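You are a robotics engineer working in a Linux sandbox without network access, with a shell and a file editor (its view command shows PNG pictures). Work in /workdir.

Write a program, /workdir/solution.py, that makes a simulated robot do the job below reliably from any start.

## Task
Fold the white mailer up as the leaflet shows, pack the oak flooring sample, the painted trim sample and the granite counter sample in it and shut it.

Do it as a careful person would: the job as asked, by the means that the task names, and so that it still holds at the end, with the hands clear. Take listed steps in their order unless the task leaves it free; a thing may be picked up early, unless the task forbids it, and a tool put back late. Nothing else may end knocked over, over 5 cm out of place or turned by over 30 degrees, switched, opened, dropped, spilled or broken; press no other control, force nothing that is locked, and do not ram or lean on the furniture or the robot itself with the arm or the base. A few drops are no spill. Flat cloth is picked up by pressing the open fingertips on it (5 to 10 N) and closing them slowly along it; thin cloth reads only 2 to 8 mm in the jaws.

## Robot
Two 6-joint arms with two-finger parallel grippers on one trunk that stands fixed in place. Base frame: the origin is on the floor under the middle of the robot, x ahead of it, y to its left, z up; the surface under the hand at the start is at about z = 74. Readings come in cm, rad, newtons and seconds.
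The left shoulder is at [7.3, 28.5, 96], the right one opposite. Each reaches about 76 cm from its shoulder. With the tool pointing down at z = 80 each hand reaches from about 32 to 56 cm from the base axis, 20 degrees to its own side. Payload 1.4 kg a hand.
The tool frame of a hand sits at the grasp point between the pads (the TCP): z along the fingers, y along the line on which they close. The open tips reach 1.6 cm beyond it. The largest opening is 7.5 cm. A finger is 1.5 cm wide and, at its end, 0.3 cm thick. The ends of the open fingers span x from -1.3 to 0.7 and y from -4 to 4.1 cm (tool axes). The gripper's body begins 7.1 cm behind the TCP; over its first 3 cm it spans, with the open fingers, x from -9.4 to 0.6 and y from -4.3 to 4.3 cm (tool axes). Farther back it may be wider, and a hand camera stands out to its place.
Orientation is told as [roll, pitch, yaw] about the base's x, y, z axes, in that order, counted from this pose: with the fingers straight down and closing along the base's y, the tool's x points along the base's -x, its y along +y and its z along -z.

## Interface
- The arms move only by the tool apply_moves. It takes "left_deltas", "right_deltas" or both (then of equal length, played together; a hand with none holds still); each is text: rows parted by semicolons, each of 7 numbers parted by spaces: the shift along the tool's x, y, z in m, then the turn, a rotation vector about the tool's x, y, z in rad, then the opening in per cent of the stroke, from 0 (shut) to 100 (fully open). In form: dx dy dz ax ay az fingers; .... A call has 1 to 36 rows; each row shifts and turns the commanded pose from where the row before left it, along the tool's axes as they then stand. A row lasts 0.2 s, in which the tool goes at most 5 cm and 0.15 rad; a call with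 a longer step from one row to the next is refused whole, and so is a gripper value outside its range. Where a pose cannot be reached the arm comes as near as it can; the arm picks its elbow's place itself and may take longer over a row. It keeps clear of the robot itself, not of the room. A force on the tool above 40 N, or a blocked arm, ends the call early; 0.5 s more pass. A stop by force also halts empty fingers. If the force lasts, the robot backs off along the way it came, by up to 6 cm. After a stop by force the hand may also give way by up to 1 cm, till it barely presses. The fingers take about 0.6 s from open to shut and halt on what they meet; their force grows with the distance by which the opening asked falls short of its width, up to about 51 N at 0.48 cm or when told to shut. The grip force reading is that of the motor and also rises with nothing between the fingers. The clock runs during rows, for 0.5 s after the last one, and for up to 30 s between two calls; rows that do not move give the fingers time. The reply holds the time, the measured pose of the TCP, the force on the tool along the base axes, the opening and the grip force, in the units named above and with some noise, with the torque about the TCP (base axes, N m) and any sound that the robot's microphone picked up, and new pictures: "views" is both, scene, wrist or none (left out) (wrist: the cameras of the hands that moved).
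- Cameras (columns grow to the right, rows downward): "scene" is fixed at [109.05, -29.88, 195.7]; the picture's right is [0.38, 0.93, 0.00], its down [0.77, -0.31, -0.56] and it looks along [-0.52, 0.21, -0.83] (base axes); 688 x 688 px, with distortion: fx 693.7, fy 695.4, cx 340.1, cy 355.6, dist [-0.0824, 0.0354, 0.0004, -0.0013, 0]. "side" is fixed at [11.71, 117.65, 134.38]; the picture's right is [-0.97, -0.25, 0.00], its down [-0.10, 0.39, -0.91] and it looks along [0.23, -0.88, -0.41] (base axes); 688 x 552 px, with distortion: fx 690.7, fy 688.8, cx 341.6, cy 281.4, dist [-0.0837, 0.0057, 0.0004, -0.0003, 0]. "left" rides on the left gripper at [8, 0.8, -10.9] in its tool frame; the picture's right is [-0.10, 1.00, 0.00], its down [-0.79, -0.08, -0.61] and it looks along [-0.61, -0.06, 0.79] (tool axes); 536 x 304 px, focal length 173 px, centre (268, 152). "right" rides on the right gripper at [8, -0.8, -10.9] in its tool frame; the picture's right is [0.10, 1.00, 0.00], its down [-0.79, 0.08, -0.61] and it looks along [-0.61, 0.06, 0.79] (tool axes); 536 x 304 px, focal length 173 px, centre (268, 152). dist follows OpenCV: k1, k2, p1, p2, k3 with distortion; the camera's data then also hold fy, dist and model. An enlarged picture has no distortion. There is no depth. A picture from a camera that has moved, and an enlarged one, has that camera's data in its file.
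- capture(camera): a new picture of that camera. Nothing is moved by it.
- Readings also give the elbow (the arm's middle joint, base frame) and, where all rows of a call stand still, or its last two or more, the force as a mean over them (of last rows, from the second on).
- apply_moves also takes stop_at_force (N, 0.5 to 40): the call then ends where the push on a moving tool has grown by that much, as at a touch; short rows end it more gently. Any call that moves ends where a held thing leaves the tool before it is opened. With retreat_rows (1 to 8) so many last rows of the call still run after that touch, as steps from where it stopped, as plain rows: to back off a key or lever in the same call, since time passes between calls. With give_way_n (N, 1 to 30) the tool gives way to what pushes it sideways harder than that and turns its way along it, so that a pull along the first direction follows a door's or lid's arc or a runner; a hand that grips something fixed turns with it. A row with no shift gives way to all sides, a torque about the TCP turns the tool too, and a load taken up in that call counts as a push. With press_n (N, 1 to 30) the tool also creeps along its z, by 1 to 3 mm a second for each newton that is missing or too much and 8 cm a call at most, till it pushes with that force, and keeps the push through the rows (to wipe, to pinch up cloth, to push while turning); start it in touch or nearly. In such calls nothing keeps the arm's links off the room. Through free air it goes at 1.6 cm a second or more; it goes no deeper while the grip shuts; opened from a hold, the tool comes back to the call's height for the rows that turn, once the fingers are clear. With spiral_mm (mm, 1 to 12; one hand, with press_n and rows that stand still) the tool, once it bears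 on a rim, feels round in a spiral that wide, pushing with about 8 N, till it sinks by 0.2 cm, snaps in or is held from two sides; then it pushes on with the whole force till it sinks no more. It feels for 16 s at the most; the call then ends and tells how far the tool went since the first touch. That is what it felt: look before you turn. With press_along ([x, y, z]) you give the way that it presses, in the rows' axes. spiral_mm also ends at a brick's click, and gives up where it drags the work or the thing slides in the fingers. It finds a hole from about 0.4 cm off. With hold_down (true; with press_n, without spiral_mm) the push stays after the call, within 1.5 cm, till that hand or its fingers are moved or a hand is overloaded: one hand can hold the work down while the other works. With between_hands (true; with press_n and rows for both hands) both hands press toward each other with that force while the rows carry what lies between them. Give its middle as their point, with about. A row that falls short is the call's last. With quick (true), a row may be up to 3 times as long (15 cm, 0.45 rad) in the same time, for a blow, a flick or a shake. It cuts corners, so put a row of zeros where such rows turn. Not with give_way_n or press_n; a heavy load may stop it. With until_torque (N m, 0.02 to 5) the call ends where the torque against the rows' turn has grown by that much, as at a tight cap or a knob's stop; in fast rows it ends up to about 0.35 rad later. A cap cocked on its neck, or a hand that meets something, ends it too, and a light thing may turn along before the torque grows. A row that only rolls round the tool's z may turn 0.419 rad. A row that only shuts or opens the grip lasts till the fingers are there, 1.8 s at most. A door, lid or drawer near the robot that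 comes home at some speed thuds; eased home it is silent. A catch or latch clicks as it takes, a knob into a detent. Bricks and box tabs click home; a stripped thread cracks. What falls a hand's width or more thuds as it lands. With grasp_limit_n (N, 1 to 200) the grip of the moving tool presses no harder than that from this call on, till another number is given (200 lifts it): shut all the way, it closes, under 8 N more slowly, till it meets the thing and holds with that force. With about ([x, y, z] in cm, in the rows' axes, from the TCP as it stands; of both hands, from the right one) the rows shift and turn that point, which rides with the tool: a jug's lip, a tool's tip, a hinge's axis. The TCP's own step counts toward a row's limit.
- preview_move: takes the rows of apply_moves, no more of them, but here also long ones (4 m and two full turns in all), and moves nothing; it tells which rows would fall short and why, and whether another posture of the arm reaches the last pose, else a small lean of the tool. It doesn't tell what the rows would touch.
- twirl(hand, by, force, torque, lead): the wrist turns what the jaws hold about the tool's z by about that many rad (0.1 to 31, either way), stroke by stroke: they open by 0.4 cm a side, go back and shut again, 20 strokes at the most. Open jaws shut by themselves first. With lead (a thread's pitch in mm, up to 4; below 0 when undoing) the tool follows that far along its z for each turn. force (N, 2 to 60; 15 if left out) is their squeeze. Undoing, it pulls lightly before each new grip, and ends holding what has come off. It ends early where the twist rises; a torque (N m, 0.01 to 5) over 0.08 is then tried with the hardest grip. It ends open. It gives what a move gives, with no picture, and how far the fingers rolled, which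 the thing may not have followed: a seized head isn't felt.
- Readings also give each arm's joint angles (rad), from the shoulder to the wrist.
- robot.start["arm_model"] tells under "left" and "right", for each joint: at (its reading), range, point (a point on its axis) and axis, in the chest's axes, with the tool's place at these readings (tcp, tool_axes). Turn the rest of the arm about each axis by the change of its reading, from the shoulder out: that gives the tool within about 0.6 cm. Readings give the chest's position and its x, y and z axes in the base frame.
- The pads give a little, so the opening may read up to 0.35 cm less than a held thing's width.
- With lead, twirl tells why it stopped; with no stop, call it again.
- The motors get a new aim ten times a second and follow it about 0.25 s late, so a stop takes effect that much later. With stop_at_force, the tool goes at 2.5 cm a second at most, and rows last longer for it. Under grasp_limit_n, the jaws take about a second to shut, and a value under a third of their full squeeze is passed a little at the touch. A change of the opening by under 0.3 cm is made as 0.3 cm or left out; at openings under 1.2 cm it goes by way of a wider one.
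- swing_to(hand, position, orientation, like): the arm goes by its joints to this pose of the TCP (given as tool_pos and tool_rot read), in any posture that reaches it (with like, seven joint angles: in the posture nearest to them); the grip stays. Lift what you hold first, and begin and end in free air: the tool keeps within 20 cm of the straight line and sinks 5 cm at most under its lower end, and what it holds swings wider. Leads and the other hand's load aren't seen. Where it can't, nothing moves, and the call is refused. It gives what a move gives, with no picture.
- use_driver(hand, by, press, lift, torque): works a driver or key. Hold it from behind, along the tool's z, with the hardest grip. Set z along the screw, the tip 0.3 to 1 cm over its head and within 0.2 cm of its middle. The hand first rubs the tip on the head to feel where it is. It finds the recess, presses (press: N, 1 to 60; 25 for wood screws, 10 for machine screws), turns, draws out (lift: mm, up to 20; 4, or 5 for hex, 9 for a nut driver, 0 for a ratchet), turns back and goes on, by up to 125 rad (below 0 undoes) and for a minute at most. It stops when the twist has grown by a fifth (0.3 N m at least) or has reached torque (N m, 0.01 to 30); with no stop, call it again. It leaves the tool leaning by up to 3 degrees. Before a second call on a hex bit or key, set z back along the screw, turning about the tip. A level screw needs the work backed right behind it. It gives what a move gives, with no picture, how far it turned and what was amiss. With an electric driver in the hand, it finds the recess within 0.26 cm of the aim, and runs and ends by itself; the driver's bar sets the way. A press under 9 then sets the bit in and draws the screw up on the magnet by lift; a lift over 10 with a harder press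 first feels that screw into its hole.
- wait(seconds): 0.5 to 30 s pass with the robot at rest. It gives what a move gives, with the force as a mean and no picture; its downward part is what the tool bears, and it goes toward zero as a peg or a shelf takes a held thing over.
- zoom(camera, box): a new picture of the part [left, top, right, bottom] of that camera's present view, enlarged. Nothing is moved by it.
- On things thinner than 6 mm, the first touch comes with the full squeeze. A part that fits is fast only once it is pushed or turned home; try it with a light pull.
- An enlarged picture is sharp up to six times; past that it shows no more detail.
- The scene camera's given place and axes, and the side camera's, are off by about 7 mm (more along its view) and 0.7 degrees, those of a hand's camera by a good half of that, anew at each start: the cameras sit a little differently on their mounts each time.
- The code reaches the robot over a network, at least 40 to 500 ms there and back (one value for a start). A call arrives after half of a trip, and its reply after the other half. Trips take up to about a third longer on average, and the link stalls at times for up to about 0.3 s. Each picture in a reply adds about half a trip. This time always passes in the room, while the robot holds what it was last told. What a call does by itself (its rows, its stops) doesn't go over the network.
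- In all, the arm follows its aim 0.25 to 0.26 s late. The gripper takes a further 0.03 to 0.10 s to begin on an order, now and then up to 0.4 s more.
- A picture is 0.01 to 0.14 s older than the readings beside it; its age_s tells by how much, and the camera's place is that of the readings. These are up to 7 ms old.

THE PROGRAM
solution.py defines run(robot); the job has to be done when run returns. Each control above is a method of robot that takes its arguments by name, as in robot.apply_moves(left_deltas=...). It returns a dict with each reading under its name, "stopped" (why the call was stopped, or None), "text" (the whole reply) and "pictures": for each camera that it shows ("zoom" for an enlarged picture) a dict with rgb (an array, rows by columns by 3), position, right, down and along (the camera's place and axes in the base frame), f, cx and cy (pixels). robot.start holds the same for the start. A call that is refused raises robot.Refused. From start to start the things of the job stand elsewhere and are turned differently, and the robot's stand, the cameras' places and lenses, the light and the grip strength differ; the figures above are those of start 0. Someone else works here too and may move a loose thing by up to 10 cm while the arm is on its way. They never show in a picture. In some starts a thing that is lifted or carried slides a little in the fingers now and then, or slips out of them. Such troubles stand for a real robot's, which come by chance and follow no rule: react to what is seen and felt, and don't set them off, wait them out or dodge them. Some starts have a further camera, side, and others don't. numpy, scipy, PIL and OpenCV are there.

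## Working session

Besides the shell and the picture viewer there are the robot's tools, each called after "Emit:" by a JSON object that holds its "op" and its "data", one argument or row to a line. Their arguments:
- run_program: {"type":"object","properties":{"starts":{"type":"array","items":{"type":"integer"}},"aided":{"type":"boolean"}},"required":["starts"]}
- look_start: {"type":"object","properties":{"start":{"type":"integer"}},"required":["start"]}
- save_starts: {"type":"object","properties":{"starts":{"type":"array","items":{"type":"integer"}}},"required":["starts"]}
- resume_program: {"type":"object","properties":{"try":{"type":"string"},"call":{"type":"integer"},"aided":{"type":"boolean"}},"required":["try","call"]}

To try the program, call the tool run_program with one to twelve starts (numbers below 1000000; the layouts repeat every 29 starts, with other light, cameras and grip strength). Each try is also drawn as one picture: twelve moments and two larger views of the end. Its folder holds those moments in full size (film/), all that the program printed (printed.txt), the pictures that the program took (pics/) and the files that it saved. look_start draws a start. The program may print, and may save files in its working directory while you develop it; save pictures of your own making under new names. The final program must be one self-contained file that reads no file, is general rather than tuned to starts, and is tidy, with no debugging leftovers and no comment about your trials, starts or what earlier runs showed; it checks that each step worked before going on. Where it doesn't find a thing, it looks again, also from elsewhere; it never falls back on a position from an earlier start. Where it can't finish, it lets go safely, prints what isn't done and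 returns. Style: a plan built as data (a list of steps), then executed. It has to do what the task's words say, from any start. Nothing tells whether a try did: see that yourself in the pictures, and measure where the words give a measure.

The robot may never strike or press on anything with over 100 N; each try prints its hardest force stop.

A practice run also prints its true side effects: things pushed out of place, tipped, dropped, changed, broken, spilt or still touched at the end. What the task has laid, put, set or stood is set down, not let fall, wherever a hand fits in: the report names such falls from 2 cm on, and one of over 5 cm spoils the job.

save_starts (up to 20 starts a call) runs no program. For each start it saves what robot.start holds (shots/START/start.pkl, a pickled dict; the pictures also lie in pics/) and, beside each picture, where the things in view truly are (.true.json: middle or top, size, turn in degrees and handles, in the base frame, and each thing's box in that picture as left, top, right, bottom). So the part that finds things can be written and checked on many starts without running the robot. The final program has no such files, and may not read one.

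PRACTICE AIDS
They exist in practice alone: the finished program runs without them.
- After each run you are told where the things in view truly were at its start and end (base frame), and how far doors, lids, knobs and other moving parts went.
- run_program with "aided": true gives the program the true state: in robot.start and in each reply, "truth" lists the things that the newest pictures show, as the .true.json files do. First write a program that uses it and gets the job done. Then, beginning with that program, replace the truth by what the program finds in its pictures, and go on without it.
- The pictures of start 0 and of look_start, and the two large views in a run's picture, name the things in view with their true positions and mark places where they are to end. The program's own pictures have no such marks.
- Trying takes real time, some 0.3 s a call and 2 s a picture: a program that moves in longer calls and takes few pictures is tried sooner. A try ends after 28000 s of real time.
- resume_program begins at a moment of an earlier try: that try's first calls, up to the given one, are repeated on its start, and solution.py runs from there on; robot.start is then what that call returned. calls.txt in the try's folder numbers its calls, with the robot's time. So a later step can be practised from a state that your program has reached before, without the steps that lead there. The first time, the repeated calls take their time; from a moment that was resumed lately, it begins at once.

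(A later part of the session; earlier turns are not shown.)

```bash
cd /workdir/dev; cat src/40_hands.py; cat src/10_model.py
```

```text
# ---------------------------------------------------------------- moves in the mailer's frame

def tool(heading=0, lean=0, bank=0):
    """A turn of the left tool: about the vertical, then fingers forward, then fingers toward its right."""
    return about(Z, heading) @ about(Y, -lean) @ about(X, -bank) @ DOWN


def moved(key, start, end):
    """The key as it lies once the mailer has gone from one place to another."""
    turn = about(Z, end[2] - start[2])
    return key._replace(position=vec(*end[:2], 0) + turn @ (key.position - vec(*start[:2], 0)), turn=turn @ key.turn)


def apart(place, other):
    return np.linalg.norm((place - other) * (1, 1, 0.25))


BEAM = corners(13, np.arange(-38, 39, 1.5), (85, 88.5, 92))
HAND_BOXES = np.array([((-2.5, -1, -0.4), (0.6, 1, 1.6)), ((-5, -1.5, -2.5), (0.6, 1.5, -0.4)),
                       ((-9.4, -2.1, -5.6), (0.6, 2.1, -3.5)), ((-9.4, -4.3, -7.8), (0.6, 4.3, -5.6)),
                       ((-8, -3.2, -27), (-1.2, 3.2, -7.8)), ((-2, -1.8, -13), (9.8, 1.8, -10.6))])


def clearance(key, points):
    """How near the hand at a key comes to any of the points."""
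    local = ((points - key.position) @ key.turn)[:, None]
    low, high = (HAND_BOXES[:, end] + way * key.gap / 2 * np.outer(np.arange(6) < 3, Y) for end, way in ((0, -1), (1, 1)))
    return np.linalg.norm(np.maximum(0, np.maximum(low - local, local - high)), axis=2).min(initial=99)


BASE = np.zeros(3)
LOOKOUTS = (((35, 36, 25), 0, 10), ((30, 14, 24), 0, 0), ((26, 42, 24), 30, 0), ((22, 47, 22), 55, 0), ((36, 22, 26), 0, 22))
LETTING_GO = {"front wall": (3, (0, 3, 6)), "back ear": (3, (-1, 0, 6)), "side": (3, (-2, 0, 8)),
              "lid": (3, (0, 11, 3)), "wing": (5, (0, 11, 2))}


class Hands:
    """The moves that the steps are made of."""

    def __init__(self, robot):
        self.rig = Rig(robot)
        self.arms, self.eyes = self.rig.arms, Eyes(self.rig)
        self.holds, self.attempt = {}, 0

    def frame(self, side, place=None):
        """The matrix and origin that take the mailer's frame, mirrored for the right side, to the base."""
        x, y, heading = self.eyes.place if place is None else place
        return about(Z, heading) @ np.diag([1, side, 1]), vec(x, y, TABLE)

    def key(self, side, at, turn, gap=0, finger=0, push=(0, 0, 0), pace=3, place=None):
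        """The key with the fingertips' middle (or the pad of finger +1 or -1) at a point."""
        axes, origin = self.frame(side, place)
        position = origin + axes @ (vec(*at) - turn @ (FINGERTIP + finger * gap / 2 * Y))
        return Key(position, axes @ turn @ np.diag([1, side, 1]), gap, axes @ vec(*push), pace)

    def tip(self, side, finger=0):
        """Where the fingertips have got to."""
        arm, (axes, origin) = self.arms[side], self.frame(side)
        position, turn = arm.pose()
        return axes.T @ (position + turn @ (FINGERTIP + side * finger * arm.gap / 2 * Y) - origin)

    def ease(self, side, *keys):
        """The least room that the keys leave to the joints' limits and the robot's beam; below 0 where there is none."""
        return min(min(10 * self.arms[side].solve(key.position, key.turn)[1] - 0.7, clearance(key, BEAM) - 4.3) for key in keys)

    def expect(self, side, **creases):
        for name, (angle, spread) in creases.items():
            self.eyes.expect(sided(side, name.replace("_", " ")), angle, spread)

    def look(self, side=None, **creases):
        """Looks, with the creases just worked at about (angle, spread). A mailer that is held can't have gone astray."""
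        self.expect(side, **creases)
        require(self.eyes.look() or self.holds, "the mailer is not to be seen")

    def move(self, side, *keys, **options):
        self.rig.move({side: keys}, **options)

    def route(self, side, key, height):
        """Keys that go up to the height, swing over and come down to the key."""
        arm = self.arms[side]
        start, end = (k._replace(position=vec(*k.position[:2], max(k.position[2], TABLE + height + 1.6)),
                                 push=np.zeros(3), pace=4) for k in (arm.key, key))
        return [arm.key._replace(push=np.zeros(3))] * 2 * bool(arm.key.push.any()) + [start] + arm.swing(start, end) + [key]

    def travel(self, keys, height=9):
        """Brings the hands to keys in free air."""
        self.release(*keys)
        paths = {side: self.route(side, key, height) for side, key in keys.items()}
        if len(paths) == 2:
            shifts = [key.position[1] - self.arms[side].key.position[1] for side, key in keys.items()]
            behind = RIGHT if sum(shifts) > 0 else LEFT
            paths[behind] = [self.arms[behind].key] * int(min(6, abs(sum(shifts)) / 4)) + paths[behind]
        self.rig.move(paths)
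        for side in keys:
            self.rig.settle(side)

    def reach(self, keys, height=9):
        """Travels to keys by the mailer and looks; follows it if it has been moved meanwhile."""
        before = self.eyes.place
        self.travel(keys, height)
        self.look()
        if apart(before, self.eyes.place) > 2:
            self.travel({side: moved(key, before, self.eyes.place) for side, key in keys.items()}, height)
            self.look()

    def rest_key(self, side):
        x, y, _ = self.eyes.place
        return self.key(side, (-11, 37, 16), tool(-10, 10), FULL_GAP, place=(max(x, 38), y, 0))

    def rest(self, height):
        self.travel({side: self.rest_key(side) for side in SIDES}, height)

    def survey(self, *names):
        """Looks over the table from one place after another for the mailer and these samples; gives those not found."""
        self.eyes.tables = []
        for number, (at, heading, lean) in enumerate(LOOKOUTS):
            self.travel({side: self.key(side, at, tool(heading, lean), FULL_GAP, place=BASE) for side in SIDES})
            missing = [] if self.eyes.survey() else ["mailer"]
            if number:
                missing += [name for name in names if not self.eyes.find(name, self.eyes.tables, vec(20, 0), 72)]
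                if not missing:
                    break
        return missing

    def locate(self, *names):
        missing = self.survey(*names)
        require(not missing, "no sight of the " + " and the ".join(missing))

    def let_go(self, side, gap, away):
        """Eases off where the hand stands, opens it and takes it away."""
        arm = self.arms[side]
        key = Key(*arm.pose(), arm.key.gap, np.zeros(3), 3, arm.key.lever)
        self.move(side, key, key._replace(gap=gap), key._replace(gap=gap), key._replace(gap=gap, position=key.position + away))

    def release(self, *sides):
        for side in sides:
            if side in self.holds:
                gap, away = LETTING_GO[self.holds.pop(side)]
                self.let_go(side, gap, self.frame(side)[0] @ away)

    def holding(self, side, part):
        return self.holds.get(side) == part and self.arms[side].gap > 0.12

    def note_hold(self, side, part, least, most):
        require(least < self.arms[side].gap < most, "the %s is not in the jaws" % part)
        self.holds[side] = part

    def carry(self, sides, place):
        """Takes the mailer to a place with the hands that grip it."""
        start = self.eyes.place
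        self.rig.move({side: [moved(self.arms[side].key, start, on)._replace(push=-3 * Z, pace=1.2)
                              for on in np.linspace(start, place, 5)[1:]] for side in sides})
        self.eyes.expect_at(place)
        self.look()

    def press_keys(self, side, at, turn, force):
        """The keys above a point of the flat card, on it and pressing on it."""
        return (self.key(side, (*at, 2.5), turn), self.key(side, (*at, CARD), turn, pace=0.8),
                self.key(side, (*at, CARD), turn, push=-force * Z))

    def arrive(self, side, key, height=9, hold=((4, 6), tool(-10, 5, 15), 20)):
        """Brings one hand to a key in free air, and the other down on the blank's floor unless it is there already."""
        other, (above, _, pressing) = self.arms[-side].key, self.press_keys(-side, *hold)
        if other.push.any() and np.linalg.norm(other.position - pressing.position) < 1.2:
            self.reach({side: key}, height)
        else:
            before = self.eyes.place
            self.reach({side: key, -side: above}, height)
            require(apart(before, self.eyes.place) < 2.5, "the blank has been moved")
            self.move(-side, *self.press_keys(-side, *hold)[1:])

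    def lift_edge(self, side, hinge, width, end):
        """Presses a pad against a side flap's edge and swings it up to an angle, while the other hand holds the blank.

        A short first stroke leaves the edge a little off the table, where the pad gets a sure purchase on it.
        """
        def key(at, **more):
            return self.key(side, at, turn, 5.5, 1, **more)

        def preload():
            return [key(edge, push=-share * press * Y - 3.5 * Z, pace=0.8) for share in (0, 0.5, 1)]

        def swung(angle, load=1):
            ray, onward = vec(0, cos(angle), sin(angle)), vec(0, -sin(angle), cos(angle))
            push = np.interp(angle, (0, 10), (-1, 1.5)) * onward - np.interp(angle, (20, 60), (press, 3)) * ray
            return key(edge - width * Y + np.interp(angle, (70, 105), (width, width - 1)) * ray, push=load * push, pace=5)

        edge, press, turn = vec(*hinge, 0) + width * Y, 7.5, tool(0, 0, (11, 8, 14, 11, 6, 17)[self.attempt % 6])
        self.arrive(side, key(edge + 1.4 * Y + 2.6 * Z))
        self.move(side, key(edge + 1.4 * Y - 0.2 * Z, pace=1.4), key(edge + 1.4 * Y, push=-3 * Z), *preload())
        edge = self.tip(side, 1) - max(0, (self.tip(side, 1) - edge)[1] - 0.3) * Y
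        self.move(side, *map(swung, (0, 5, 10, 16, 22)), swung(22, 0), key(edge + Y + Z), key(edge + Y),
                  key(edge + Y, push=-3 * Z), *preload(), *map(swung, (0, 7, 16, *range(32, end - 6, 14), *[end] * 4)),
                  swung(end, 0), key(edge - width * Y + vec(0, 1.5, 14), pace=2))

    def crease(self, side, hinge, flat, normal, radius, turn, start, end, dwell, force, overlap=0):
        """Keys that push a flap round its hinge with the shut fingers, keep it there and let it come back.

        While the flap is too low for the tips to get under it, its edge lies `overlap` up the fingers.
        """
        def key(angle, push, pace=1.4):
            ray, onward = cos(angle) * flat + sin(angle) * normal, cos(angle) * normal - sin(angle) * flat
            at = hinge + radius * ray - 0.6 * onward
            if overlap and turn[:, 2] @ onward < 0:
                at = at + overlap * (ray + turn[:, 2])
            return self.key(side, at, turn, push=push * onward, pace=pace)

        keys = [key(angle, force) for angle in np.linspace(start, end, 2 + int((end - start) / 20))]
        return keys + keys[-1:] * round(dwell / 0.2) + [key(end - 20, 0), key(end - 40, 0)]


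"""Folds the white mailer, packs the three samples in it and shuts it.

Lengths are in cm, forces in N. The mailer's frame has its origin on the table under the middle
of its floor, X toward the lid and Y to the left. Moves are written for the left side and
mirrored for the right one.
"""
import re
from collections import namedtuple
from copy import copy

import cv2
import numpy as np
from scipy.spatial.transform import Rotation

X, Y, Z = np.eye(3)
LEFT, RIGHT = 1, -1
SIDES = (LEFT, RIGHT)
NAME = {LEFT: "left", RIGHT: "right"}
TABLE = 74.0
CARD = 0.3


class Trouble(Exception):
    """A step did not come out as it should."""


def require(condition, otherwise):
    if not condition:
        raise Trouble(otherwise)


def sided(side, name):
    """A panel's full name: the side's own where there is one on each side."""
    return name if name in PANELS else NAME[side] + " " + name


def vec(*parts):
    return np.array(parts, float)


def unit(v):
    return v / np.linalg.norm(v)


def capped(v, most):
    return v * min(1, most / (np.linalg.norm(v) + 1e-9))


def cos(degrees):
    return np.cos(np.radians(degrees))


def sin(degrees):
    return np.sin(np.radians(degrees))


def cross(a, b):
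    return np.array([a[1] * b[2] - a[2] * b[1], a[2] * b[0] - a[0] * b[2], a[0] * b[1] - a[1] * b[0]])


def rotation(vector):
    return cv2.Rodrigues(np.asarray(vector, float))[0]


def rotvec(matrix):
    return Rotation.from_matrix(matrix).as_rotvec()


def about(axis, degrees):
    return rotation(np.radians(degrees) * axis)


def wrapped(degrees, period=360):
    return (degrees + period / 2) % period - period / 2


def placed(points, place):
    """Where points of a thing lie on the table when it is at a place (x, y, heading)."""
    return np.asarray(points)[..., :2] @ about(Z, place[2])[:2, :2].T + place[:2]


def seen_from(place, points):
    return (points[..., :2] - place[:2]) @ about(Z, place[2])[:2, :2]


# ---------------------------------------------------------------- the blank

Panel = namedtuple("Panel", "parent hinge axis outline")


def cut_blank():
    """The flat blank's panels, parents first; a positive angle about `axis` folds a panel up."""
    def both_halves(half):
        return half + [(x, -y) for x, y in half[::-1]]

    panels = {
        "floor": (None, (0, 0), Z, both_halves([(-5.4, 9.33), (5.4, 9.33)])),
        "front wall": ("floor", (-5.4, 0), Y,
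                       both_halves([(-11.3, 0.4), (-11.7, 0.9), (-12.46, 1.15), (-12.46, 9), (-5.4, 9)])),
        "back wall": ("floor", (5.4, 0), -Y, both_halves([(5.4, 9), (12.46, 9)])),
        "lid": ("back wall", (12.46, 0), -Y, both_halves([(12.46, 8.2), (22.85, 8.2)])),
        "tuck": ("lid", (22.85, 0), -Y,
                 both_halves([(22.85, 7.65), (27.5, 7.65), (28.45, 7.4), (29.15, 6.7), (29.4, 5.75)])),
    }
    ear = [(5.75, 9), (12.2, 9), (12.15, 11.5), (10.7, 13.85), (6.1, 13.85), (5.75, 13.5)]
    wing = [(12.85, 8.2), (22.3, 8.2), (20.2, 14.25), (17.3, 14.2), (15.5, 13), (14, 11.5), (13, 9.5)]
    inner = [(5.15, 17.11), (4.85, 23.8), (3.7, 23.8), (3.6, 24.15), (2, 24.15), (1.9, 23.8)]
    for side in SIDES:
        own = NAME[side] + " "
        for name, parent, outline in (
                ("front ear", "front wall", [(-x, y) for x, y in ear]),
                ("back ear", "back wall", ear),
                ("outer wall", "floor", [(-5.55, 9.33), (5.55, 9.33), (5.55, 16.43), (-5.55, 16.43)]),
                ("wall top", own + "outer wall", [(-5.2, 16.43), (5.2, 16.43), (5.2, 17.11), (-5.2, 17.11)]),
                ("inner wall", own + "wall top", inner + [(-x, y) for x, y in inner[::-1]]),
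                ("wing", "lid", wing)):
            panels[own + name] = (parent, (0, side * outline[0][1]), side * X, [(x, side * y) for x, y in outline])
    return {name: Panel(parent, vec(*hinge, CARD / 2), axis, np.array([(x, y, CARD / 2) for x, y in outline]))
            for name, (parent, hinge, axis, outline) in panels.items()}


PANELS = cut_blank()
PARTS = list(PANELS)
CREASES = PARTS[1:]
SLOTS = [np.array([(along * x, side * y, CARD / 2) for x, y in ((1.72, 8.33), (4, 8.33), (4, 8.78), (1.72, 8.78))])
         for along in SIDES for side in SIDES]


def panel_frames(place, angles):
    """The turns and shifts that take each panel from the flat blank to the base, given the creases' angles."""
    frames = {"floor": (about(Z, place[2]), vec(*place[:2], TABLE))}
    for name, angle in zip(CREASES, angles):
        panel = PANELS[name]
        turn, (parent_turn, parent_shift) = about(panel.axis, angle), frames[panel.parent]
        frames[name] = (parent_turn @ turn, parent_turn @ (panel.hinge - turn @ panel.hinge) + parent_shift)
    return [np.array(column) for column in zip(*frames.values())]
```

```bash
cd /workdir; grep -nE "^==|TROUBLE|     call" runs/057_start145/log.txt | head -60; cat dev/src/20_arm.py
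```

```text
1:== find the mailer and the samples call 0 t0
8:== make room for the folding call 8 t8
13:== lay out the blank call 21 t24
18:== crease the left back ear call 37 t44
23:== crease the left inner wall call 55 t73
26:== crease the right back ear call 64 t86
31:== crease the right inner wall call 82 t113
34:== stand the front wall up call 91 t127
39:== fold the right front ear in call 118 t176
42:== fold the left front ear in call 127 t194
46:== raise the back wall call 141 t213
52:== roll the left side over and lock it call 166 t247
58:     call 188 every row is in reach
59:     call 190 stopped in row 7 (left hand): the force on the tool passed its limit at 42 N (the readings are from after the stop); the commanded pose is now the measured one
60:  TROUBLE stopped in row 7 (left hand): the force on the tool passed its limit at 42 N (the readings are from after the stop); the commanded pose is now the measured one @ lock_side>seat_side>move>move call 190 | l tip [6.5 9.1 8.7] gap 0.40 F [ 1.1 -0.3  3.4] | r tip [3.6 9.5 4.6] gap 0.24 F [ 1.5 -0.4  1.3]
61:     call 191 every row is in reach
63:== roll the left side over and lock it attempt 1 call 195 t278
66:  TROUBLE the side wall has not come up @ lock_side>raise_side call 204 | l tip [ 4.8 13.2  5.4] gap 6.48 F [-0.4 11.9  0.3] | r tip [3.3 9.8 5.2] gap 0.24 F [ 3.2 -6.1  2.1]
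67:     call 205 every row is in reach
69:== roll the left side over and lock it attempt 2 call 209 t299
73:     call 223 left hand out of reach, approached as far as the arm can: row 7 (row 7: the arm would meet the other arm; short by 0.3 cm and 0.052 rad)
74:  TROUBLE the left hand fell short @ lock_side>move>move call 223 | l tip [1.8 7.2 7.3] gap 5.64 F [-3.9  4.7 10.2] | r tip [3.1 8.3 4.2] gap 0.24 F [ 2.6 -3.6  5.8]
75:     call 224 left hand would fall short: row 1 (row 1: the arm would meet the other arm; short by 1.2 cm and 0.035 rad; another posture of the arm reaches the last pose)
76:     call 225 stopped in row 6 (left hand): the arm was blocked (arm near the other arm); the commanded pose is now the measured one
77:== let go call 225 t320
78:     call 226 right hand out of reach, approached as far as the arm can: row 7 (row 7: the arm would meet the other arm; short by 1.4 cm and 0.0 rad)
79:  TROUBLE the right hand fell short @ back_off>release>let_go>move>move call 226 | l tip [ 2.8  6.3 12.5] gap 6.40 F [0.  1.2 0.2] | r tip [2.4 8.8 6.8] gap 3.04 F [ 0.8  0.  -1.5]
80:     call 227 every row is in reach
81:     call 229 right hand would fall short: row 3 (row 3: the arm would meet the other arm; short by 0.7 cm and 0.0 rad; no clear posture reaches the last pose from here; it does with the tool turned by [0.017, 0.26
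87:== let go attempt 1 call 249 t349
# ---------------------------------------------------------------- the arms

DOWN = np.diag([-1.0, 1.0, -1.0])
FINGERTIP = vec(0, 0, 1.6)
FULL_GAP = 7.5

Key = namedtuple("Key", "position turn gap push pace lever", defaults=[FINGERTIP])
Key.__doc__ = "A TCP pose, the jaws' gap, the force to exert, the cm per row on the way and the tool's point that exerts it."


class Arm:
    """Kinematics and joint springs of one arm, and what it was last told."""

    UPPER, FORE, KINK, WRIST, TOOL = 26.4, 25.224, 0.2402, 7.41, vec(4.43, 0, 16.61)
    LOW = vec(-2.58, -1.535, 0.035, -1.535, -1.535, -2.059)
    HIGH = vec(2.58, 2.059, 3.054, 1.535, 1.535, 2.059)
    STIFFNESS = vec(7000, 6900, 6300, 1570, 1280, 1120)
    FRICTION = vec(22, 50, 46, 10, 9, 5)

    def __init__(self, side, reply):
        self.side, self.name, self.base = side, NAME[side], vec(6, 30 * side, 96)
        self.offset = np.zeros(6)
        self.trim = np.zeros(6)
        self.lead = np.zeros(6)
        self.adrift = False
        self.read(reply)
        self.take_over(self.gap)
        if np.linalg.norm(rotvec(self.told[1] @ DOWN)) < 0.04:
            self.told = (self.told[0], DOWN)

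    def read(self, reply):
        self.reading = (np.array(reply[self.name + "_tool_pos"], float),
                        Rotation.from_euler("xyz", reply[self.name + "_tool_rot"]).as_matrix() @ DOWN)
        self.joints = self.solve(*self.reading)[0]
        self.gap = reply[self.name + "_gripper_width"]
        self.force = np.array(reply[self.name + "_force"], float)

    @property
    def loaded(self):
        """Whether the jaws are shut on something as wide as a sample."""
        return bool(self.key.gap < 1 and self.gap > 4)

    def take_over(self, gap):
        """Goes on from where the arm stands."""
        self.told = self.reading
        self.key = Key(*self.pose(), gap, np.zeros(3), 3)
        self.aim = self.joints + self.offset

    def fall_back(self, before, after, lack):
        """Goes on from a row that ended short by so many cm and rad."""
        (position, turn), self.key, self.aim = after
        shift, spin = (capped(back, most) for back, most in zip((before[0][0] - position, rotvec(turn.T @ before[0][1])), lack))
        self.told, self.adrift = (position + shift, turn @ rotation(spin)), True

    def pose(self):
        return self.chain(self.joints + self.offset)[:2]

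    def chain(self, q):
        """The TCP's position and turn, and a point on each joint's axis with that axis."""
        out = vec(np.cos(q[0]), np.sin(q[0]), 0)
        across = vec(-out[1], out[0], 0)

        def ray(angle):
            return np.sin(angle) * out + np.cos(angle) * Z

        shoulder = self.base + 2 * out
        elbow = shoulder + self.UPPER * ray(q[1])
        pitch = elbow + self.FORE * ray(q[1] + q[2] - self.KINK)
        link, yaw_axis = ray(q[1:4].sum()), ray(q[1:4].sum() + np.pi / 2)
        wrist = pitch + self.WRIST * link
        z = np.cos(q[4]) * link + np.sin(q[4]) * cross(yaw_axis, link)
        x = np.cos(q[5]) * yaw_axis + np.sin(q[5]) * cross(z, yaw_axis)
        turn = np.column_stack([x, cross(z, x), z])
        return (wrist + turn @ self.TOOL, turn, np.array([self.base, shoulder, elbow, pitch, wrist, wrist]),
                np.array([Z, across, across, across, yaw_axis, z]))

    def solve(self, position, turn):
        """The joint angles of a pose, and by how many rad they keep off the nearest limit."""
        wrist, z = position - turn @ self.TOOL - self.base, turn[:, 2]
        swing = np.arctan2(wrist[1], wrist[0])
        out = vec(np.cos(swing), np.sin(swing), 0)
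        yaw = -np.arcsin(np.clip(z @ vec(-out[1], out[0], 0), -1, 1))
        dip = np.arctan2(z @ out, z[2]) % (2 * np.pi)
        yaw_axis = np.cos(dip) * out - np.sin(dip) * Z
        roll = np.arctan2(turn[:, 0] @ cross(z, yaw_axis), turn[:, 0] @ yaw_axis)
        far, high = wrist @ out - 2 - self.WRIST * np.sin(dip), wrist[2] - self.WRIST * np.cos(dip)
        span = np.hypot(far, high)
        bend = np.arccos(np.clip((span ** 2 - self.UPPER ** 2 - self.FORE ** 2) / (2 * self.UPPER * self.FORE), -1, 1))
        lift = np.arctan2(far, high) - np.arctan2(self.FORE * np.sin(bend), self.UPPER + self.FORE * np.cos(bend))
        q = vec(swing, lift, bend + self.KINK, dip - lift - bend - self.KINK, yaw, roll)
        return q, min((q - self.LOW).min(), (self.HIGH - q).min(), (self.UPPER + self.FORE - span) / 10)

    def torques(self, q, key):
        position, turn, points, axes = self.chain(q)
        return np.cross(axes, position + turn @ key.lever - points) @ key.push

    def row(self, key):
        """The row that brings the true hand to the key, allowing for soft joints and their friction."""
        q = self.solve(key.position, key.turn)[0]
        slack = self.FRICTION / self.STIFFNESS
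        self.lead = np.clip(self.lead + q - self.aim, -slack, slack)
        order = q - self.offset + self.trim + self.lead + self.torques(q, key) / self.STIFFNESS
        position, turn = self.chain(np.clip(order, self.LOW + 0.01, self.HIGH - 0.01))[:2]
        shift, spin = self.told[1].T @ (position - self.told[0]), rotvec(self.told[1].T @ turn)
        shift, spin = np.round(capped(shift / 100, 0.049), 5), np.round(capped(spin, 0.148), 5)
        self.told = (self.told[0] + self.told[1] @ shift * 100, self.told[1] @ rotation(spin))
        self.key, self.aim = key, q
        return " ".join("%.5f" % v for v in (*shift, *spin)) + " %.1f" % min(100, 100 * key.gap / FULL_GAP)

    def between(self, keys):
        """One key for each row on straight lines through the keys."""
        rows, last = [], self.key
        for key in keys:
            spin = rotvec(last.turn.T @ key.turn)
            count = int(max(1, *np.ceil([np.linalg.norm(key.position - last.position) / key.pace - 1e-6,
                                         np.linalg.norm(spin) / 0.13, np.linalg.norm(key.push - last.push) / 6,
                                         abs(key.gap - last.gap) / 2.6])))
            for share in np.arange(1, count + 1) / count:
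                position, gap, push = (a + (b - a) * share for a, b in (
                    (last.position, key.position), (last.gap, key.gap), (last.push, key.push)))
                rows.append(key._replace(position=position, turn=last.turn @ rotation(spin * share), gap=gap, push=push))
            last = key
        return rows

    def swing(self, start, end):
        """Keys from one pose to another by the joints."""
        a, b = self.solve(start.position, start.turn)[0], self.solve(end.position, end.turn)[0]
        coarse = [self.chain(q)[:2] for q in np.linspace(a, b, 9)]
        rows = [8 * max(np.linalg.norm(p - q) / 4.2, np.linalg.norm(rotvec(r.T @ s)) / 0.125) for (p, r), (q, s) in zip(coarse, coarse[1:])]
        count = int(1 + max(*rows, *np.abs(b - a) / 0.18))
        return [Key(*self.chain(a + (b - a) * share)[:2], start.gap + (end.gap - start.gap) * share, end.push, 4.5)
                for share in np.arange(1, count + 1) / count]


class Rig:
    """Plays keys on the two arms."""

    def __init__(self, robot):
        self.robot, self.reply, self.clicks = robot, robot.start, 0
        self.arms = {side: Arm(side, robot.start) for side in SIDES}

    def take(self, reply):
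        self.reply = reply
        self.clicks += (reply.get("heard") or "").count("click")
        for arm in self.arms.values():
            arm.read(reply)
        return reply

    def move(self, paths, carrying=False, repeats=3, **options):
        """Plays a list of keys on each of the given sides, together.

        Card that gives way in the jaws ends a call like a lost load; unless a load is carried, the move goes on.
        """
        rows = {side: self.arms[side].between(keys) for side, keys in paths.items()}
        count = max(map(len, rows.values()))
        rows = {side: keys + keys[-1:] * (count - len(keys)) for side, keys in rows.items()}
        for first in range(0, count, 36):
            deltas, trail = {}, {}
            for side, keys in rows.items():
                arm = self.arms[side]
                trail[side], texts = [(arm.told, arm.key, arm.aim)], []
                for key in keys[first:first + 36]:
                    texts.append(arm.row(key))
                    trail[side].append((arm.told, arm.key, arm.aim))
                deltas[NAME[side] + "_deltas"] = ";".join(texts)
            reply = self.take(self.robot.apply_moves(**deltas, **options))
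            if reply["stopped"]:
                for side, arm in self.arms.items():
                    arm.told, arm.adrift = arm.reading, True
                    if side in rows:
                        arm.take_over(arm.key.gap)
                given = re.search(r"row (\d+).*held thing left", reply["stopped"])
                if carrying or not given:
                    raise Trouble(reply["stopped"])
                done = min(first + int(given[1]), count - 1)
                rest = {side: [arm.key] for side, arm in self.arms.items() if arm.key.push.any()}
                for side, keys in rows.items():
                    self.arms[side].key, rest[side] = keys[done], keys[done:]
                return self.move(rest, repeats=repeats - (count == 1), **options) if repeats else None
            short = re.findall(r"(left|right) hand out of reach.*?row (\d+).*?short by ([\d.]+) cm and ([\d.]+) rad", reply["text"])
            if short:
                row, lacks = min(int(found[1]) for found in short), {name: (float(cm), float(rad)) for name, _, cm, rad in short}
                for side in rows:
                    self.arms[side].fall_back(trail[side][row - 1], trail[side][row], lacks.get(NAME[side], (0, 0)))
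                raise Trouble("the %s hand fell short" % short[0][0])

    def allows(self, side, *keys):
        """Whether an arm can be told these keys; a hard push takes its order far beyond where the hand stands."""
        arm = copy(self.arms[side])
        rows = ";".join(map(arm.row, arm.between(keys)))
        return "fall short" not in self.robot.preview_move(**{arm.name + "_deltas": rows})["text"]

    def settle(self, side):
        """In free air, takes up what the arm lacks to its key. After a stop, it is the last order that is in doubt."""
        arm = self.arms[side]
        if arm.adrift:
            arm.told, arm.adrift = arm.chain(arm.joints + arm.trim + arm.lead)[:2], False
        elif arm.aim[2] > 0.75:
            arm.trim = np.clip(arm.trim + 0.4 * (arm.aim - arm.joints - arm.offset), -0.05, 0.05)

    def wait(self, seconds):
        self.take(self.robot.wait(seconds=seconds))
```

```bash
cd /workdir; grep -E "TROUBLE|     call|LOST|NONE" runs/057_start*/log.txt | grep -v "click, click$\|in reach$\|left the tool\|would fall short" | grep -v "start145\|start153" | cut -c1-200
```

```text
runs/057_start144/log.txt:  TROUBLE the wing is not in the jaws @ fold_tuck>pinch_wing>note_hold call 298 | l tip [ 4.9  6.6 11. ] gap 0.24 F [-0.7 -0.1  4.1] | r tip [ 5.3  5.3 11.7] gap 0.00 F [ 0.7
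runs/057_start144/log.txt:  TROUBLE the lid springs up @ shut_lid call 393 | l tip [-18.6  34.   16.2] gap 7.49 F [ 1.1 -1.3 -0.3] | r tip [-3.  38.5 16.3] gap 7.46 F [ 0.9 -0.6 -1.2]
runs/057_start144/log.txt:  TROUBLE the lid springs up @ shut_lid call 424 | l tip [-18.9  33.6  16.3] gap 7.49 F [1.8 0.2 1. ] | r tip [-2.5 38.4 16.4] gap 7.46 F [ 0.4 -0.9 -0.4]
runs/057_start147/log.txt:  TROUBLE the oak flooring sample is not in the jaws @ make_room>shift>grasp>check_load call 13 | l tip [ 9.9 32.2  0.6] gap 0.00 F [-0.9  0.3  1.5] | r tip [ 0.4  7.2 24.2] 
runs/057_start147/log.txt:  TROUBLE the inner wall stays down @ lift_inner_wall call 99 | l tip [ 0.3 15.5 14.7] gap 5.50 F [ 3.  -3.6  0.1] | r tip [4.  6.2 0.5] gap 0.00 F [ 1.8 -0.9 24.1]
runs/057_start149/log.txt:  TROUBLE the tuck springs back @ fold_tuck call 303 | l tip [-1.4 16.9 21.3] gap 5.97 F [ 2.4  0.7 -0.5] | r tip [ 5.3  5.1 11.6] gap 0.63 F [-1.2 -1.1  3.8]
runs/057_start149/log.txt:  TROUBLE the lid springs up @ shut_lid call 375 | l tip [-18.   34.1  16.1] gap 7.46 F [-0.3  0.1  0.9] | r tip [-4.  38.3 16.1] gap 7.50 F [ 0.7 -1.3  0.7]
runs/057_start149/log.txt:  TROUBLE the lid springs up @ shut_lid call 406 | l tip [-17.7  33.8  16.4] gap 7.45 F [1.5 0.2 0.2] | r tip [-2.6 38.6 16.2] gap 7.50 F [-0.4 -0.1 -1.1]
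runs/057_start149/log.txt:  TROUBLE the lid springs up @ shut_lid call 437 | l tip [-18.9  33.5  16.3] gap 7.48 F [ 0.2 -0.3  0.2] | r tip [-2.2 38.6 16.1] gap 7.47 F [-0.3 -0.5 -0.3]
runs/057_start149/log.txt:  TROUBLE the lid springs up @ shut_lid call 468 | l tip [-18.9  33.1  16. ] gap 7.50 F [ 2.4 -1.1  0.4] | r tip [-1.9 38.6 16. ] gap 7.47 F [ 0.   0.4 -0.6]
```

```bash
cd /workdir; sed -n 30,72p runs/057_start145/log.txt | cut -c1-330; cat dev/exp/head.py; cat dev/ro.py
```

```text
  L17 c82 t113 fold_back_ear q0.93 [36.7 -8.4  1.2] d [ 1.3 -0.2 -0.8] rbe=94(92)
== crease the right inner wall call 82 t113
  L18 c86 t116 reach<arrive q0.93 [36.7 -8.5  1.2] d [ 1.3 -0.3 -0.8]
  L19 c91 t127 lift_inner_wall q0.92 [36.7 -8.4  1.1] d [ 1.3 -0.2 -0.9] rwt=20 riw=29(35)
== stand the front wall up call 91 t127
  L20 c95 t130 reach<arrive q0.92 [36.6 -8.5  1.2] d [ 1.2 -0.3 -0.8] riw=35(35)
  L21 c102 t149 crease_front_wall<stand_front_wall q0.86 [37.8 -8.3 -0.1] d [ 1.2 -0.3 -1.1] fw=23(24) rwt=14(11)
  L22 c106 t154 reach<arrive q0.91 [37.8 -8.2 -0.3] d [ 1.2 -0.2 -1.3] lwt=27
  L23 c118 t176 stand_front_wall q0.92 [37.8 -8.2 -0.4] d [ 1.2 -0.2 -0.4] fw=95(94) lfe=-41(-41) liw=8 rfe=-40(-41)
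== fold the right front ear in call 118 t176
  L24 c123 t185 reach<fold_front_ear q0.92 [37.7 -8.3 -0.3] d [ 1.1 -0.3 -0.3]
  L25 c127 t194 fold_front_ear q0.88 [37.7 -8.3 -0.3] d [ 1.1 -0.3 -0.3] rfe=88(87)
== fold the left front ear in call 127 t194
  L26 c131 t196 reach<hold_front_wall q0.91 [37.7 -8.3 -0.3] d [ 1.1 -0.3 -0.3]
  L27 c137 t205 reach<fold_front_ear q0.91 [37.6 -8.3 -0.4] d [ 1.  -0.3 -0.4] riw=29(35)
  L28 c141 t213 fold_front_ear q0.89 [37.6 -8.3 -0.5] d [ 1.  -0.3 -0.5] lfe=91(90)
== raise the back wall call 141 t213
  L29 c145 t219 reach<take_back_ear q0.90 [37.5 -8.4 -0.6] d [ 0.9 -0.4 -0.6]
  L30 c150 t225 swing_back_wall<raise_back_wall q0.82 [36.7 -7.7  2.3] d [ 0.8 -0.4 -0.7] bw=50(48)
  L31 c155 t232 reach<take_back_ear q0.80 [35.6 -6.5 -2.6] d [ 1.  -0.3 -0.6]
  L32 c160 t238 carry<raise_back_wall q0.85 [39.4 -4.1 -2.1] d [ 1.2 -0.4 -0.1] lwt=34(29) liw=0
  L33 c166 t247 swing_back_wall<raise_back_wall q0.81 [39.4 -4.2 -1.8] d [ 1.1 -0.4 -0.8] bw=87(87) rwt=20(11)
== roll the left side over and lock it call 166 t247
  L34 c170 t250 reach<raise_side q0.81 [39.5 -4.2 -1.9] d [ 1.2 -0.4 -0.9] liw=-0(7)
  L35 c174 t258 raise_side<lock_side q0.83 [39.4 -4.3 -1. ] d [ 1.3 -0.4 -1. ] low=24(24)
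  L36 c178 t263 raise_side<lock_side q0.78 [39.5 -4.3 -1. ] d [ 1.4 -0.4 -1. ] low=90(90) lwt=43(43) liw=12(12) rfe=94(83)
  L37 c182 t266 swing_back_wall<lock_side q0.84 [39.4 -4.4 -0.9] d [ 1.3 -0.5 -0.9] lfe=84(90)
  L38 c186 t269 lock_side q0.84 [39.6 -4.5 -1.8] d [ 1.3 -0.4 -0.8] lwt=27(67) liw=100(24)
     call 188 every row is in reach
     call 190 stopped in row 7 (left hand): the force on the tool passed its limit at 42 N (the readings are from after the stop); the commanded pose is now the measured one
  TROUBLE stopped in row 7 (left hand): the force on the tool passed its limit at 42 N (the readings are from after the stop); the commanded pose is now the measured one @ lock_side>seat_side>move>move call 190 | l tip [6.5 9.1 8.7] gap 0.40 F [ 1.1 -0.3  3.4] | r tip [3.6 9.5 4.6] gap 0.24 F [ 1.5 -0.4  1.3]
     call 191 every row is in reach
  L39 c195 t278 back_off q0.73 [40.6 -4.5 -7. ] d [ 1.3 -0.3 -1. ] low=62 lwt=47(44) liw=99(11) rfe=103(83) rbe=85(88)
== roll the left side over and lock it attempt 1 call 195 t278
  L40 c199 t287 reach<raise_side q0.81 [40.8 -4.5 -7. ] d [ 1.5 -0.4 -1. ] low=-0(1) lwt=46(12)
  L41 c204 t294 raise_side<lock_side q0.65 [39.5 -7.7  8.1] d [ 0.9  1.4 -0.9] low=29(23) lwt=51(29) liw=115(5) rbe=86(110) tilt 4
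  TROUBLE the side wall has not come up @ lock_side>raise_side call 204 | l tip [ 4.8 13.2  5.4] gap 6.48 F [-0.4 11.9  0.3] | r tip [3.3 9.8 5.2] gap 0.24 F [ 3.2 -6.1  2.1]
     call 205 every row is in reach
  L42 c209 t299 back_off q0.71 [38.1 -5.6 12.9] d [ 1.3  0.6 -0.1] low=42(40) lwt=51(24) liw=151(10)
== roll the left side over and lock it attempt 2 call 209 t299
  L43 c213 t305 reach<raise_side q0.72 [38.3 -6.5 12.7] d [ 1.5  0.6 -0.3] low=-0(2) row=-7(-5)
  L44 c218 t313 raise_side<lock_side q0.80 [37.4 -6.7 18.1] d [1.5 0.3 0.1] low=90(90) liw=166(16)
  L45 c222 t315 swing_back_wall<lock_side q0.85 [36.9 -6.7 15.9] d [ 1.5  0.3 -0.1] rwt=27


# ================================================================ development only
import pickle, traceback, time, os
np.set_printoptions(suppress=True, precision=1, linewidth=250)
def log(*a):
    open('log.txt', 'a').write(' '.join(str(x) for x in a) + '\n')
def short(n): return ''.join(w[0] for w in n.split()) if ' ' in n else n
class Tap:
    """Records every call."""
    def __init__(s, robot): s.r = robot; s.start = robot.start; s.Refused = robot.Refused; s.n = 0; s.rec = []; s.T = {}; s.looks = []; s.t = 0; s.pics = 0; s.keep('start', {}, robot.start)
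    def keep(s, name, kw, r):
        s.rec.append((name, kw, {k: v for k, v in r.items() if k != 'pictures'})); s.t = r.get('t', s.t)
        for t in r.get('truth') or []: s.T[t['name'].replace('white mailer ', '').replace('lid wing', 'wing').replace('tuck flap', 'tuck')] = (s.n, t)
    def dump(s): pickle.dump((s.rec, s.looks), open('rec.pkl', 'wb'))
    def __getattr__(s, name):
        f = getattr(s.r, name)
        def call(**kw):
            r = f(**kw); s.n += 1; s.keep(name, kw, r)
            extra = [l for l in r['text'].split('\n') if not l.startswith(('t:', 'left_', 'right_', 'chest', 'truth', 'stops so far')) and 'pics/' not in l and 'joints allow' not in l and l.strip()]
            if extra and name not in ('zoom', 'capture'): log('     call', s.n, '|'.join(extra)[:200])
            return r
        return call
import sys
def caller():
    f = sys._getframe(2); names = []
    while f:
        if isinstance(f.f_locals.get('self'), Hands) and f.f_code.co_name not in ('look', '<genexpr>'): names.append(f.f_code.co_name)
        f = f.f_back
    return '<'.join(names[:2])
_accept, _update, _find, _perform, _run, _back = Eyes.accept, Eyes.update, Eyes.find, perform, run, Job.back_off
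shown = {}
def accept(self, fit): self.last = fit; return _accept(self, fit)
def update(self, *a):
    R = self.rig.robot; prior = self.state.copy(), self.covariance.copy(); t0 = time.process_time(); ok = _update(self, *a); f = self.last; out = []
    for c in CREASES:
        v = f.state[ENTRY[c]]; n, t = R.T.get(c, (-9, {})); t = t.get('now') if n > R.n - 4 else None
        if abs(v - shown.get(c, 0)) > 6 or t is not None and abs(v - t) > 7 and abs(t - shown.get(c + 't', 0)) > 5: shown[c] = v; shown[c + 't'] = t or 0; out.append('%s=%.0f%s' % (short(c), v, '' if t is None else '(%.0f)' % t))
    b = R.T.get('white mailer', (0, None))[1]; d = f.state[PLACE] - vec(*b['centre'][:2], wrapped(b['yaw'] + 90)) if b else 0
    log('  L%d c%d t%.0f %s' % (len(R.looks), R.n, R.t, caller()), 'q%.2f%s' % (f.share, '' if ok else ' LOST'), f.state[PLACE], 'd', d, *out, *(['tilt %.0f' % b['tilt']] if b and (b.get('tilt') or 0) > 3 else []), *(['cpu %.1f' % (time.process_time() - t0)] if time.process_time() - t0 > 2.5 else []))
    R.looks.append(dict(call=R.n, tag=caller(), prior=prior, state=f.state.copy(), args=a, arms={s: (m.joints.copy(), m.gap) for s, m in self.rig.arms.items()}, views=[(cv2.imencode('.jpg', v.rgb, [1, 97, cv2.IMWRITE_JPEG_SAMPLING_FACTOR, cv2.IMWRITE_JPEG_SAMPLING_FACTOR_444])[1], v.f, v.centre, v.position, v.axes, v.part, v.errors) for v in self.views]))
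    return ok
def find(self, name, *a):
    ok = _find(self, name, *a); t = self.rig.robot.T.get(name, (0, None))[1]; p = self.samples.get(name, np.zeros(3))
    log('     find', name[:5], p if ok else 'NONE', *(['d', vec(*(p[:2] - t['centre'][:2]), wrapped(p[2] - t['yaw'], 180))] if t else [])); return ok
def snapshot(job):
    E = job.eyes
    return dict(arms={s: {**m.__dict__, 'key': tuple(m.key)} for s, m in job.arms.items()}, eyes={k: v for k, v in E.__dict__.items() if k not in ('rig', 'views', 'tables', 'last', 'scene')},
                scene={**E.scene, 'rgb': E.scene['rgb'].shape}, job={k: v for k, v in job.__dict__.items() if k not in ('rig', 'arms', 'eyes', 'way_back')}, shown=dict(shown))
states = {}
def perform(job, step, troubles):
    R = job.rig.robot
    def action(job, *a):
        log('==', step.what, *(['attempt', job.attempt] if job.attempt else []), 'call', R.n, 't%.0f' % R.t)
        if step in PLAN: states[R.n] = pickle.dumps({**snapshot(job), 'step': step.what}); pickle.dump(states, open('states.pkl', 'wb'))
        try: step.action(job, *a)
        except troubles as e:
            tb = traceback.extract_tb(e.__traceback__)
            log('  TROUBLE', e, '@', '>'.join(f.name for f in tb[1:] if f.name != 'require'), 'call', R.n, *['| %s tip %s gap %.2f F %s' % (NAME[s][0], job.tip(s), m.gap, m.force) for s, m in job.arms.items()]); raise
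        finally: R.dump()
        if step.action is Job.choose_places: log('     work', job.work, 'bench', job.bench)
    if STOP and step.what.startswith(STOP): raise KeyboardInterrupt
    return _perform(job, step._replace(action=action, tries=min(step.tries, TRIES)), troubles)
Eyes.accept, Eyes.update, Eyes.find = accept, update, find
STATE, STOP, TRIES = None, None, 9
def run(robot):
    R = Tap(robot)
    try:
        if STATE is None: return _run(R)
        S = pickle.loads(STATE); job = Job.__new__(Job); job.rig = Rig(R); job.arms = job.rig.arms; job.eyes = E = Eyes.__new__(Eyes); job.way_back = []
        job.__dict__.update(S['job']); E.__dict__.update(S['eyes'], rig=job.rig, views=[], tables=[], scene={**S['scene'], 'rgb': np.zeros(S['scene']['rgb'], np.uint8)}); shown.update(S['shown'])
        for s, a in S['arms'].items(): job.arms[s].__dict__.update({**a, 'key': Key(*a['key'])})
        for step in PLAN[[p.what for p in PLAN].index(S['step']):]:
            if perform(job, step, (Trouble, robot.Refused)): return log('GAVE UP')
    except KeyboardInterrupt: log('STOP')
    except Exception: log(traceback.format_exc())
    finally: R.dump(); log('END t%.0f calls %d' % (R.t, R.n))
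"""ro.py RUNS: truth at the looks after each side's roll-over"""
from lv import *
for run in sys.argv[1:]:
    run=os.path.basename(run)
    try: rec,looks=load(run)
    except Exception: continue
    o=[]
    for i,L in enumerate(looks):
        if L['tag']=='lock_side' and np.sqrt(np.diag(L['prior'][1]))[[ENTRY['left inner wall'],ENTRY['right inner wall']]].max()>8:
            s='left' if L['prior'][1][ENTRY['left inner wall'],ENTRY['left inner wall']]>64 else 'right'
            P,A=truth_at(rec,L['call']); a=dict(zip(CREASES,A)); st=L['state']
            o.append('%s fw%.1f(%.0f) bw%.1f(%.0f) wt%.0f(%.0f) iw%.0f(%.0f)'%(s[0],*[v for c in('front wall','back wall',s+' wall top',s+' inner wall') for v in (a[c],st[ENTRY[c]])]))
    print(run[-3:],' | '.join(o))
```

```bash
cd /workdir/dev; python3 ro.py ../runs/057_start* ../runs/054_start* 2>&1 | cut -c1-200
```

```text
144 l fw89.7(92) bw90.5(89) wt25(26) iw104(100) | r fw88.7(91) bw89.5(88) wt31(26) iw96(100)
145 l fw92.5(95) bw86.7(89) wt67(27) iw24(100)
146 l fw89.3(90) bw90.5(90) wt34(26) iw91(100) | r fw89.4(89) bw88.6(88) wt31(26) iw97(100)
147 l fw89.3(90) bw90.2(89) wt99(27) iw26(100) | r fw89.3(90) bw88.7(89) wt28(27) iw103(100)
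148 l fw89.9(89) bw89.9(90) wt29(27) iw104(100) | r fw88.1(89) bw89.5(90) wt27(26) iw102(100)
149 l fw89.9(91) bw90.8(88) wt27(26) iw105(100) | r fw89.9(90) bw88.1(87) wt98(27) iw25(100)
150 l fw88.0(88) bw89.6(90) wt24(25) iw105(100) | r fw88.0(88) bw88.6(89) wt30(26) iw100(100)
151 l fw89.8(88) bw89.4(89) wt29(25) iw103(100) | r fw88.2(89) bw88.6(88) wt99(27) iw27(100)
152 l fw90.0(90) bw89.4(89) wt99(26) iw23(100) | r fw89.7(89) bw88.8(89) wt29(27) iw98(100)
153 l fw89.8(90) bw88.9(89) wt27(25) iw101(100) | r fw89.8(89) bw89.1(86) wt27(27) iw100(100)
154 l fw89.8(90) bw89.7(89) wt99(25) iw29(100) | r fw89.7(90) bw89.4(89) wt98(27) iw26(100)
155 l fw90.1(90) bw91.1(92) wt26(26) iw104(100) | r fw90.1(90) bw88.8(90) wt25(26) iw109(100)
131 l fw89.9(89) bw90.0(90) wt99(26) iw21(100) | r fw88.8(89) bw87.5(86) wt29(27) iw101(100)
132 l fw89.5(89) bw90.2(90) wt28(28) iw104(100) | r fw89.5(90) bw89.6(88) wt25(27) iw102(100)
133 l fw89.7(86) bw90.6(89) wt24(26) iw110(100) | r fw88.1(89) bw89.2(90) wt24(26) iw105(100)
134 l fw89.8(90) bw89.5(88) wt67(27) iw62(100) | r fw88.2(89) bw87.9(87) wt98(27) iw23(100)
136 l fw89.7(90) bw90.6(90) wt99(27) iw25(100) | r fw89.6(89) bw89.8(89) wt25(26) iw104(100)
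137 l fw90.0(89) bw89.5(87) wt31(27) iw98(100) | r fw90.0(91) bw89.5(88) wt98(27) iw28(100)
138 l fw89.5(89) bw89.9(91) wt99(26) iw27(100) | r fw89.5(89) bw88.9(88) wt30(26) iw98(100)
139 l fw89.8(90) bw90.1(89) wt99(27) iw23(100) | r fw88.2(88) bw89.3(88) wt96(27) iw24(100)
140 l fw89.7(90) bw89.8(90) wt43(26) iw86(100) | r fw89.7(89) bw89.8(89) wt27(27) iw106(100)
141 l fw89.7(90) bw89.0(88) wt99(26) iw20(100) | r fw89.7(90) bw88.8(88) wt99(27) iw23(100)
142 l fw90.2(90) bw89.1(88) wt89(26) iw37(100) | r fw90.2(90) bw88.9(89) wt30(25) iw98(100)
143 l fw89.8(90) bw89.5(89) wt31(27) iw101(100) | r fw89.9(89) bw89.1(88) wt31(25) iw101(100)
```

```bash
cd /workdir/dev; grep -nE "^==|TROUBLE|     call|find" ../runs/057_start153/log.txt | sed -n 1,70p | cut -c1-200; cat full.py | head -40; cat resume.py
```

```text
1:== find the mailer and the samples call 0 t0
4:     find oak f [ 25.9  42.4 140. ] d [-0.5 -0.2 -2. ]
5:     find paint [ 41.5 -40.4 100. ] d [-0.6 -0.  -1. ]
6:     find grani [ 26.1 -29.   30. ] d [-0.6  0.1 -1. ]
8:== make room for the folding call 8 t7
9:  L2 c12 t11 find_sample<approach q0.89 [ 27.2   2.3 -28.5] d [-0.5 -0.1 -0.5]
10:     find grani [ 26.  -29.   32.5] d [-0.7  0.1  1.5]
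11:  L3 c21 t23 find_sample<shift q0.90 [ 27.3   2.3 -28.5] d [-0.4 -0.1 -0.5]
12:     find grani [ 29.5 -33.4  57. ] d [-0.4  0.3 -2. ]
13:== lay out the blank call 21 t23
18:== crease the left back ear call 37 t44
23:== crease the left inner wall call 55 t70
26:== crease the right back ear call 64 t84
31:== crease the right inner wall call 82 t110
34:== stand the front wall up call 91 t123
39:== fold the right front ear in call 118 t172
42:== fold the left front ear in call 127 t189
46:== raise the back wall call 141 t209
52:== roll the left side over and lock it call 166 t241
58:     call 188 every row is in reach
59:     call 195 heard: click, click
61:== roll the right side over and lock it call 199 t289
66:     call 218 every row is in reach
67:     call 221 heard: click, click
69:== stand the box free call 225 t327
72:== pack the oak flooring sample call 234 t335
73:  L47 c239 t341 find_sample<approach q0.78 [38.2  0.5 -0. ] d [-0.2  0.  -0. ] row=92(90)
74:     find oak f [ 25.2  43.7 139.5] d [-1.2  1.1 -2.5]
75:  TROUBLE the oak flooring sample is not in the jaws @ pack>lay_in>grasp>check_load call 240 | l tip [-12.8  42.6   0.3] gap 0.00 F [0.3 0.2 0.6] | r tip [-10.9  37.2  16.2] gap 7.45 F [ 0.8 -0.2 -
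76:     call 241 every row is in reach
77:     call 243 every row is in reach
79:== pack the oak flooring sample attempt 1 call 247 t350
80:  L49 c252 t356 find_sample<approach q0.80 [38.2  0.5 -0. ] d [-0.2  0.  -0. ]
81:     find oak f [ 25.2  38.  150. ] d [-1.1  1.7  1. ]
82:  L50 c257 t361 find_sample<approach q0.63 [38.1  0.6  0.4] d [-0.3  0.1  0.4]
83:     find oak f NONE d [-1.1  1.7  1. ]
86:     find oak f [ 26.5  36.2 147.5] d [ 0.1 -0.  -1.5]
87:  L53 c276 t384 find_sample<shift q0.69 [38.   0.4  0.4] d [-0.4 -0.1  0.4]
88:     find oak f [ 27.8  37.  152.5] d [-0.4  0.2  1.5]
89:  TROUBLE the oak flooring sample lies awkwardly @ pack>lay_in call 276 | l tip [-9.1 36.3  6.6] gap 7.45 F [ 2.1  0.3 -2.4] | r tip [-11.3  36.5  16. ] gap 7.45 F [1.  0.1 0.8]
90:     call 277 every row is in reach
91:     call 279 every row is in reach
93:== pack the oak flooring sample attempt 2 call 283 t390
94:  L55 c288 t394 find_sample<approach q0.69 [38.   0.4  0.2] d [-0.4 -0.1  0.2]
95:     find oak f [ 28.4  36.6 151.2] d [ 0.3 -0.2  0.2]
96:  L56 c297 t406 find_sample<shift q0.71 [38.1  0.3  0.3] d [-0.3 -0.2  0.3]
97:     find oak f [ 27.6  36.8 150.7] d [ 0.1 -0.1  0.7]
98:  TROUBLE the oak flooring sample lies awkwardly @ pack>lay_in call 297 | l tip [-9.7 36.9  6.4] gap 7.51 F [ 1.   0.3 -1.4] | r tip [-11.4  37.1  15.8] gap 7.45 F [ 0.  -0.3 -0.1]
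99:     call 298 every row is in reach
100:     call 300 every row is in reach
102:== pack the oak flooring sample attempt 3 call 304 t412
103:  L58 c309 t416 find_sample<approach q0.71 [38.1  0.2  0.2] d [-0.3 -0.3  0.2]
104:     find oak f [ 27.7  36.8 147.5] d [ 0.2 -0.1 -2.5]
105:  L59 c318 t429 find_sample<shift q0.71 [38.1  0.4  0.2] d [-0.3 -0.1  0.2] lwt=81(90)
106:     find oak f [ 27.7  37.  151.7] d [ 0.1  0.1 -0.3]
107:  TROUBLE the oak flooring sample lies awkwardly @ pack>lay_in call 318 | l tip [-9.9 37.   6.4] gap 7.49 F [ 0.1  0.3 -1.8] | r tip [-11.   36.9  15.8] gap 7.45 F [-0.6 -1.5  1.2]
108:     call 319 every row is in reach
109:     call 321 every row is in reach
111:== pack the oak flooring sample attempt 4 call 325 t434
112:  L61 c330 t439 find_sample<approach q0.70 [38.1  0.3  0.2] d [-0.3 -0.2  0.2]
113:     find oak f [ 27.9  36.9 151.4] d [ 0.3 -0.  -0.6]
114:  L62 c339 t451 find_sample<shift q0.71 [38.1  0.3  0.2] d [-0.3 -0.2  0.2]
115:     find oak f [ 28.   36.8 148.3] d [ 0.3  0.  -0.7]
116:  TROUBLE the oak flooring sample lies awkwardly @ pack>lay_in call 339 | l tip [-9.3 36.8  6.4] gap 7.51 F [ 0.5 -0.6 -1.8] | r tip [-11.1  37.   15.8] gap 7.45 F [-0.8  0.2  0.4]
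117:== let go call 339 t451
118:     call 340 every row is in reach
119:     call 342 every row is in reach
import glob
exec(''.join(open(p).read() for p in sorted(glob.glob('/workdir/dev/src/*.py'))))
np.set_printoptions(suppress=True, precision=1, linewidth=250)
def bare(place):
    H=Job.__new__(Job); H.arms={}; H.attempt=0; H.holds={}
    for side in SIDES:
        a=Arm.__new__(Arm); a.side,a.base=side,vec(6,30*side,96); H.arms[side]=a
    H.eyes=type('E',(),dict(place=place)); return H
def cloud(place,A):
    R,T=panel_frames(place,[A[c] for c in CREASES])
    return np.vstack([np.vstack(np.linspace(P.outline,np.roll(P.outline,1,0),12))@R[i].T+T[i] for i,P in enumerate(PANELS.values())])
"""resume.py RUN CALL: prints the line that holds the program's own state at that call"""
import sys,pickle,base64,zlib
S=pickle.load(open('/workdir/runs/%s/states.pkl'%sys.argv[1],'rb'))
print('import base64, zlib; STATE = zlib.decompress(base64.b64decode(%r))'%base64.b64encode(zlib.compress(S[int(sys.argv[2])])))
```

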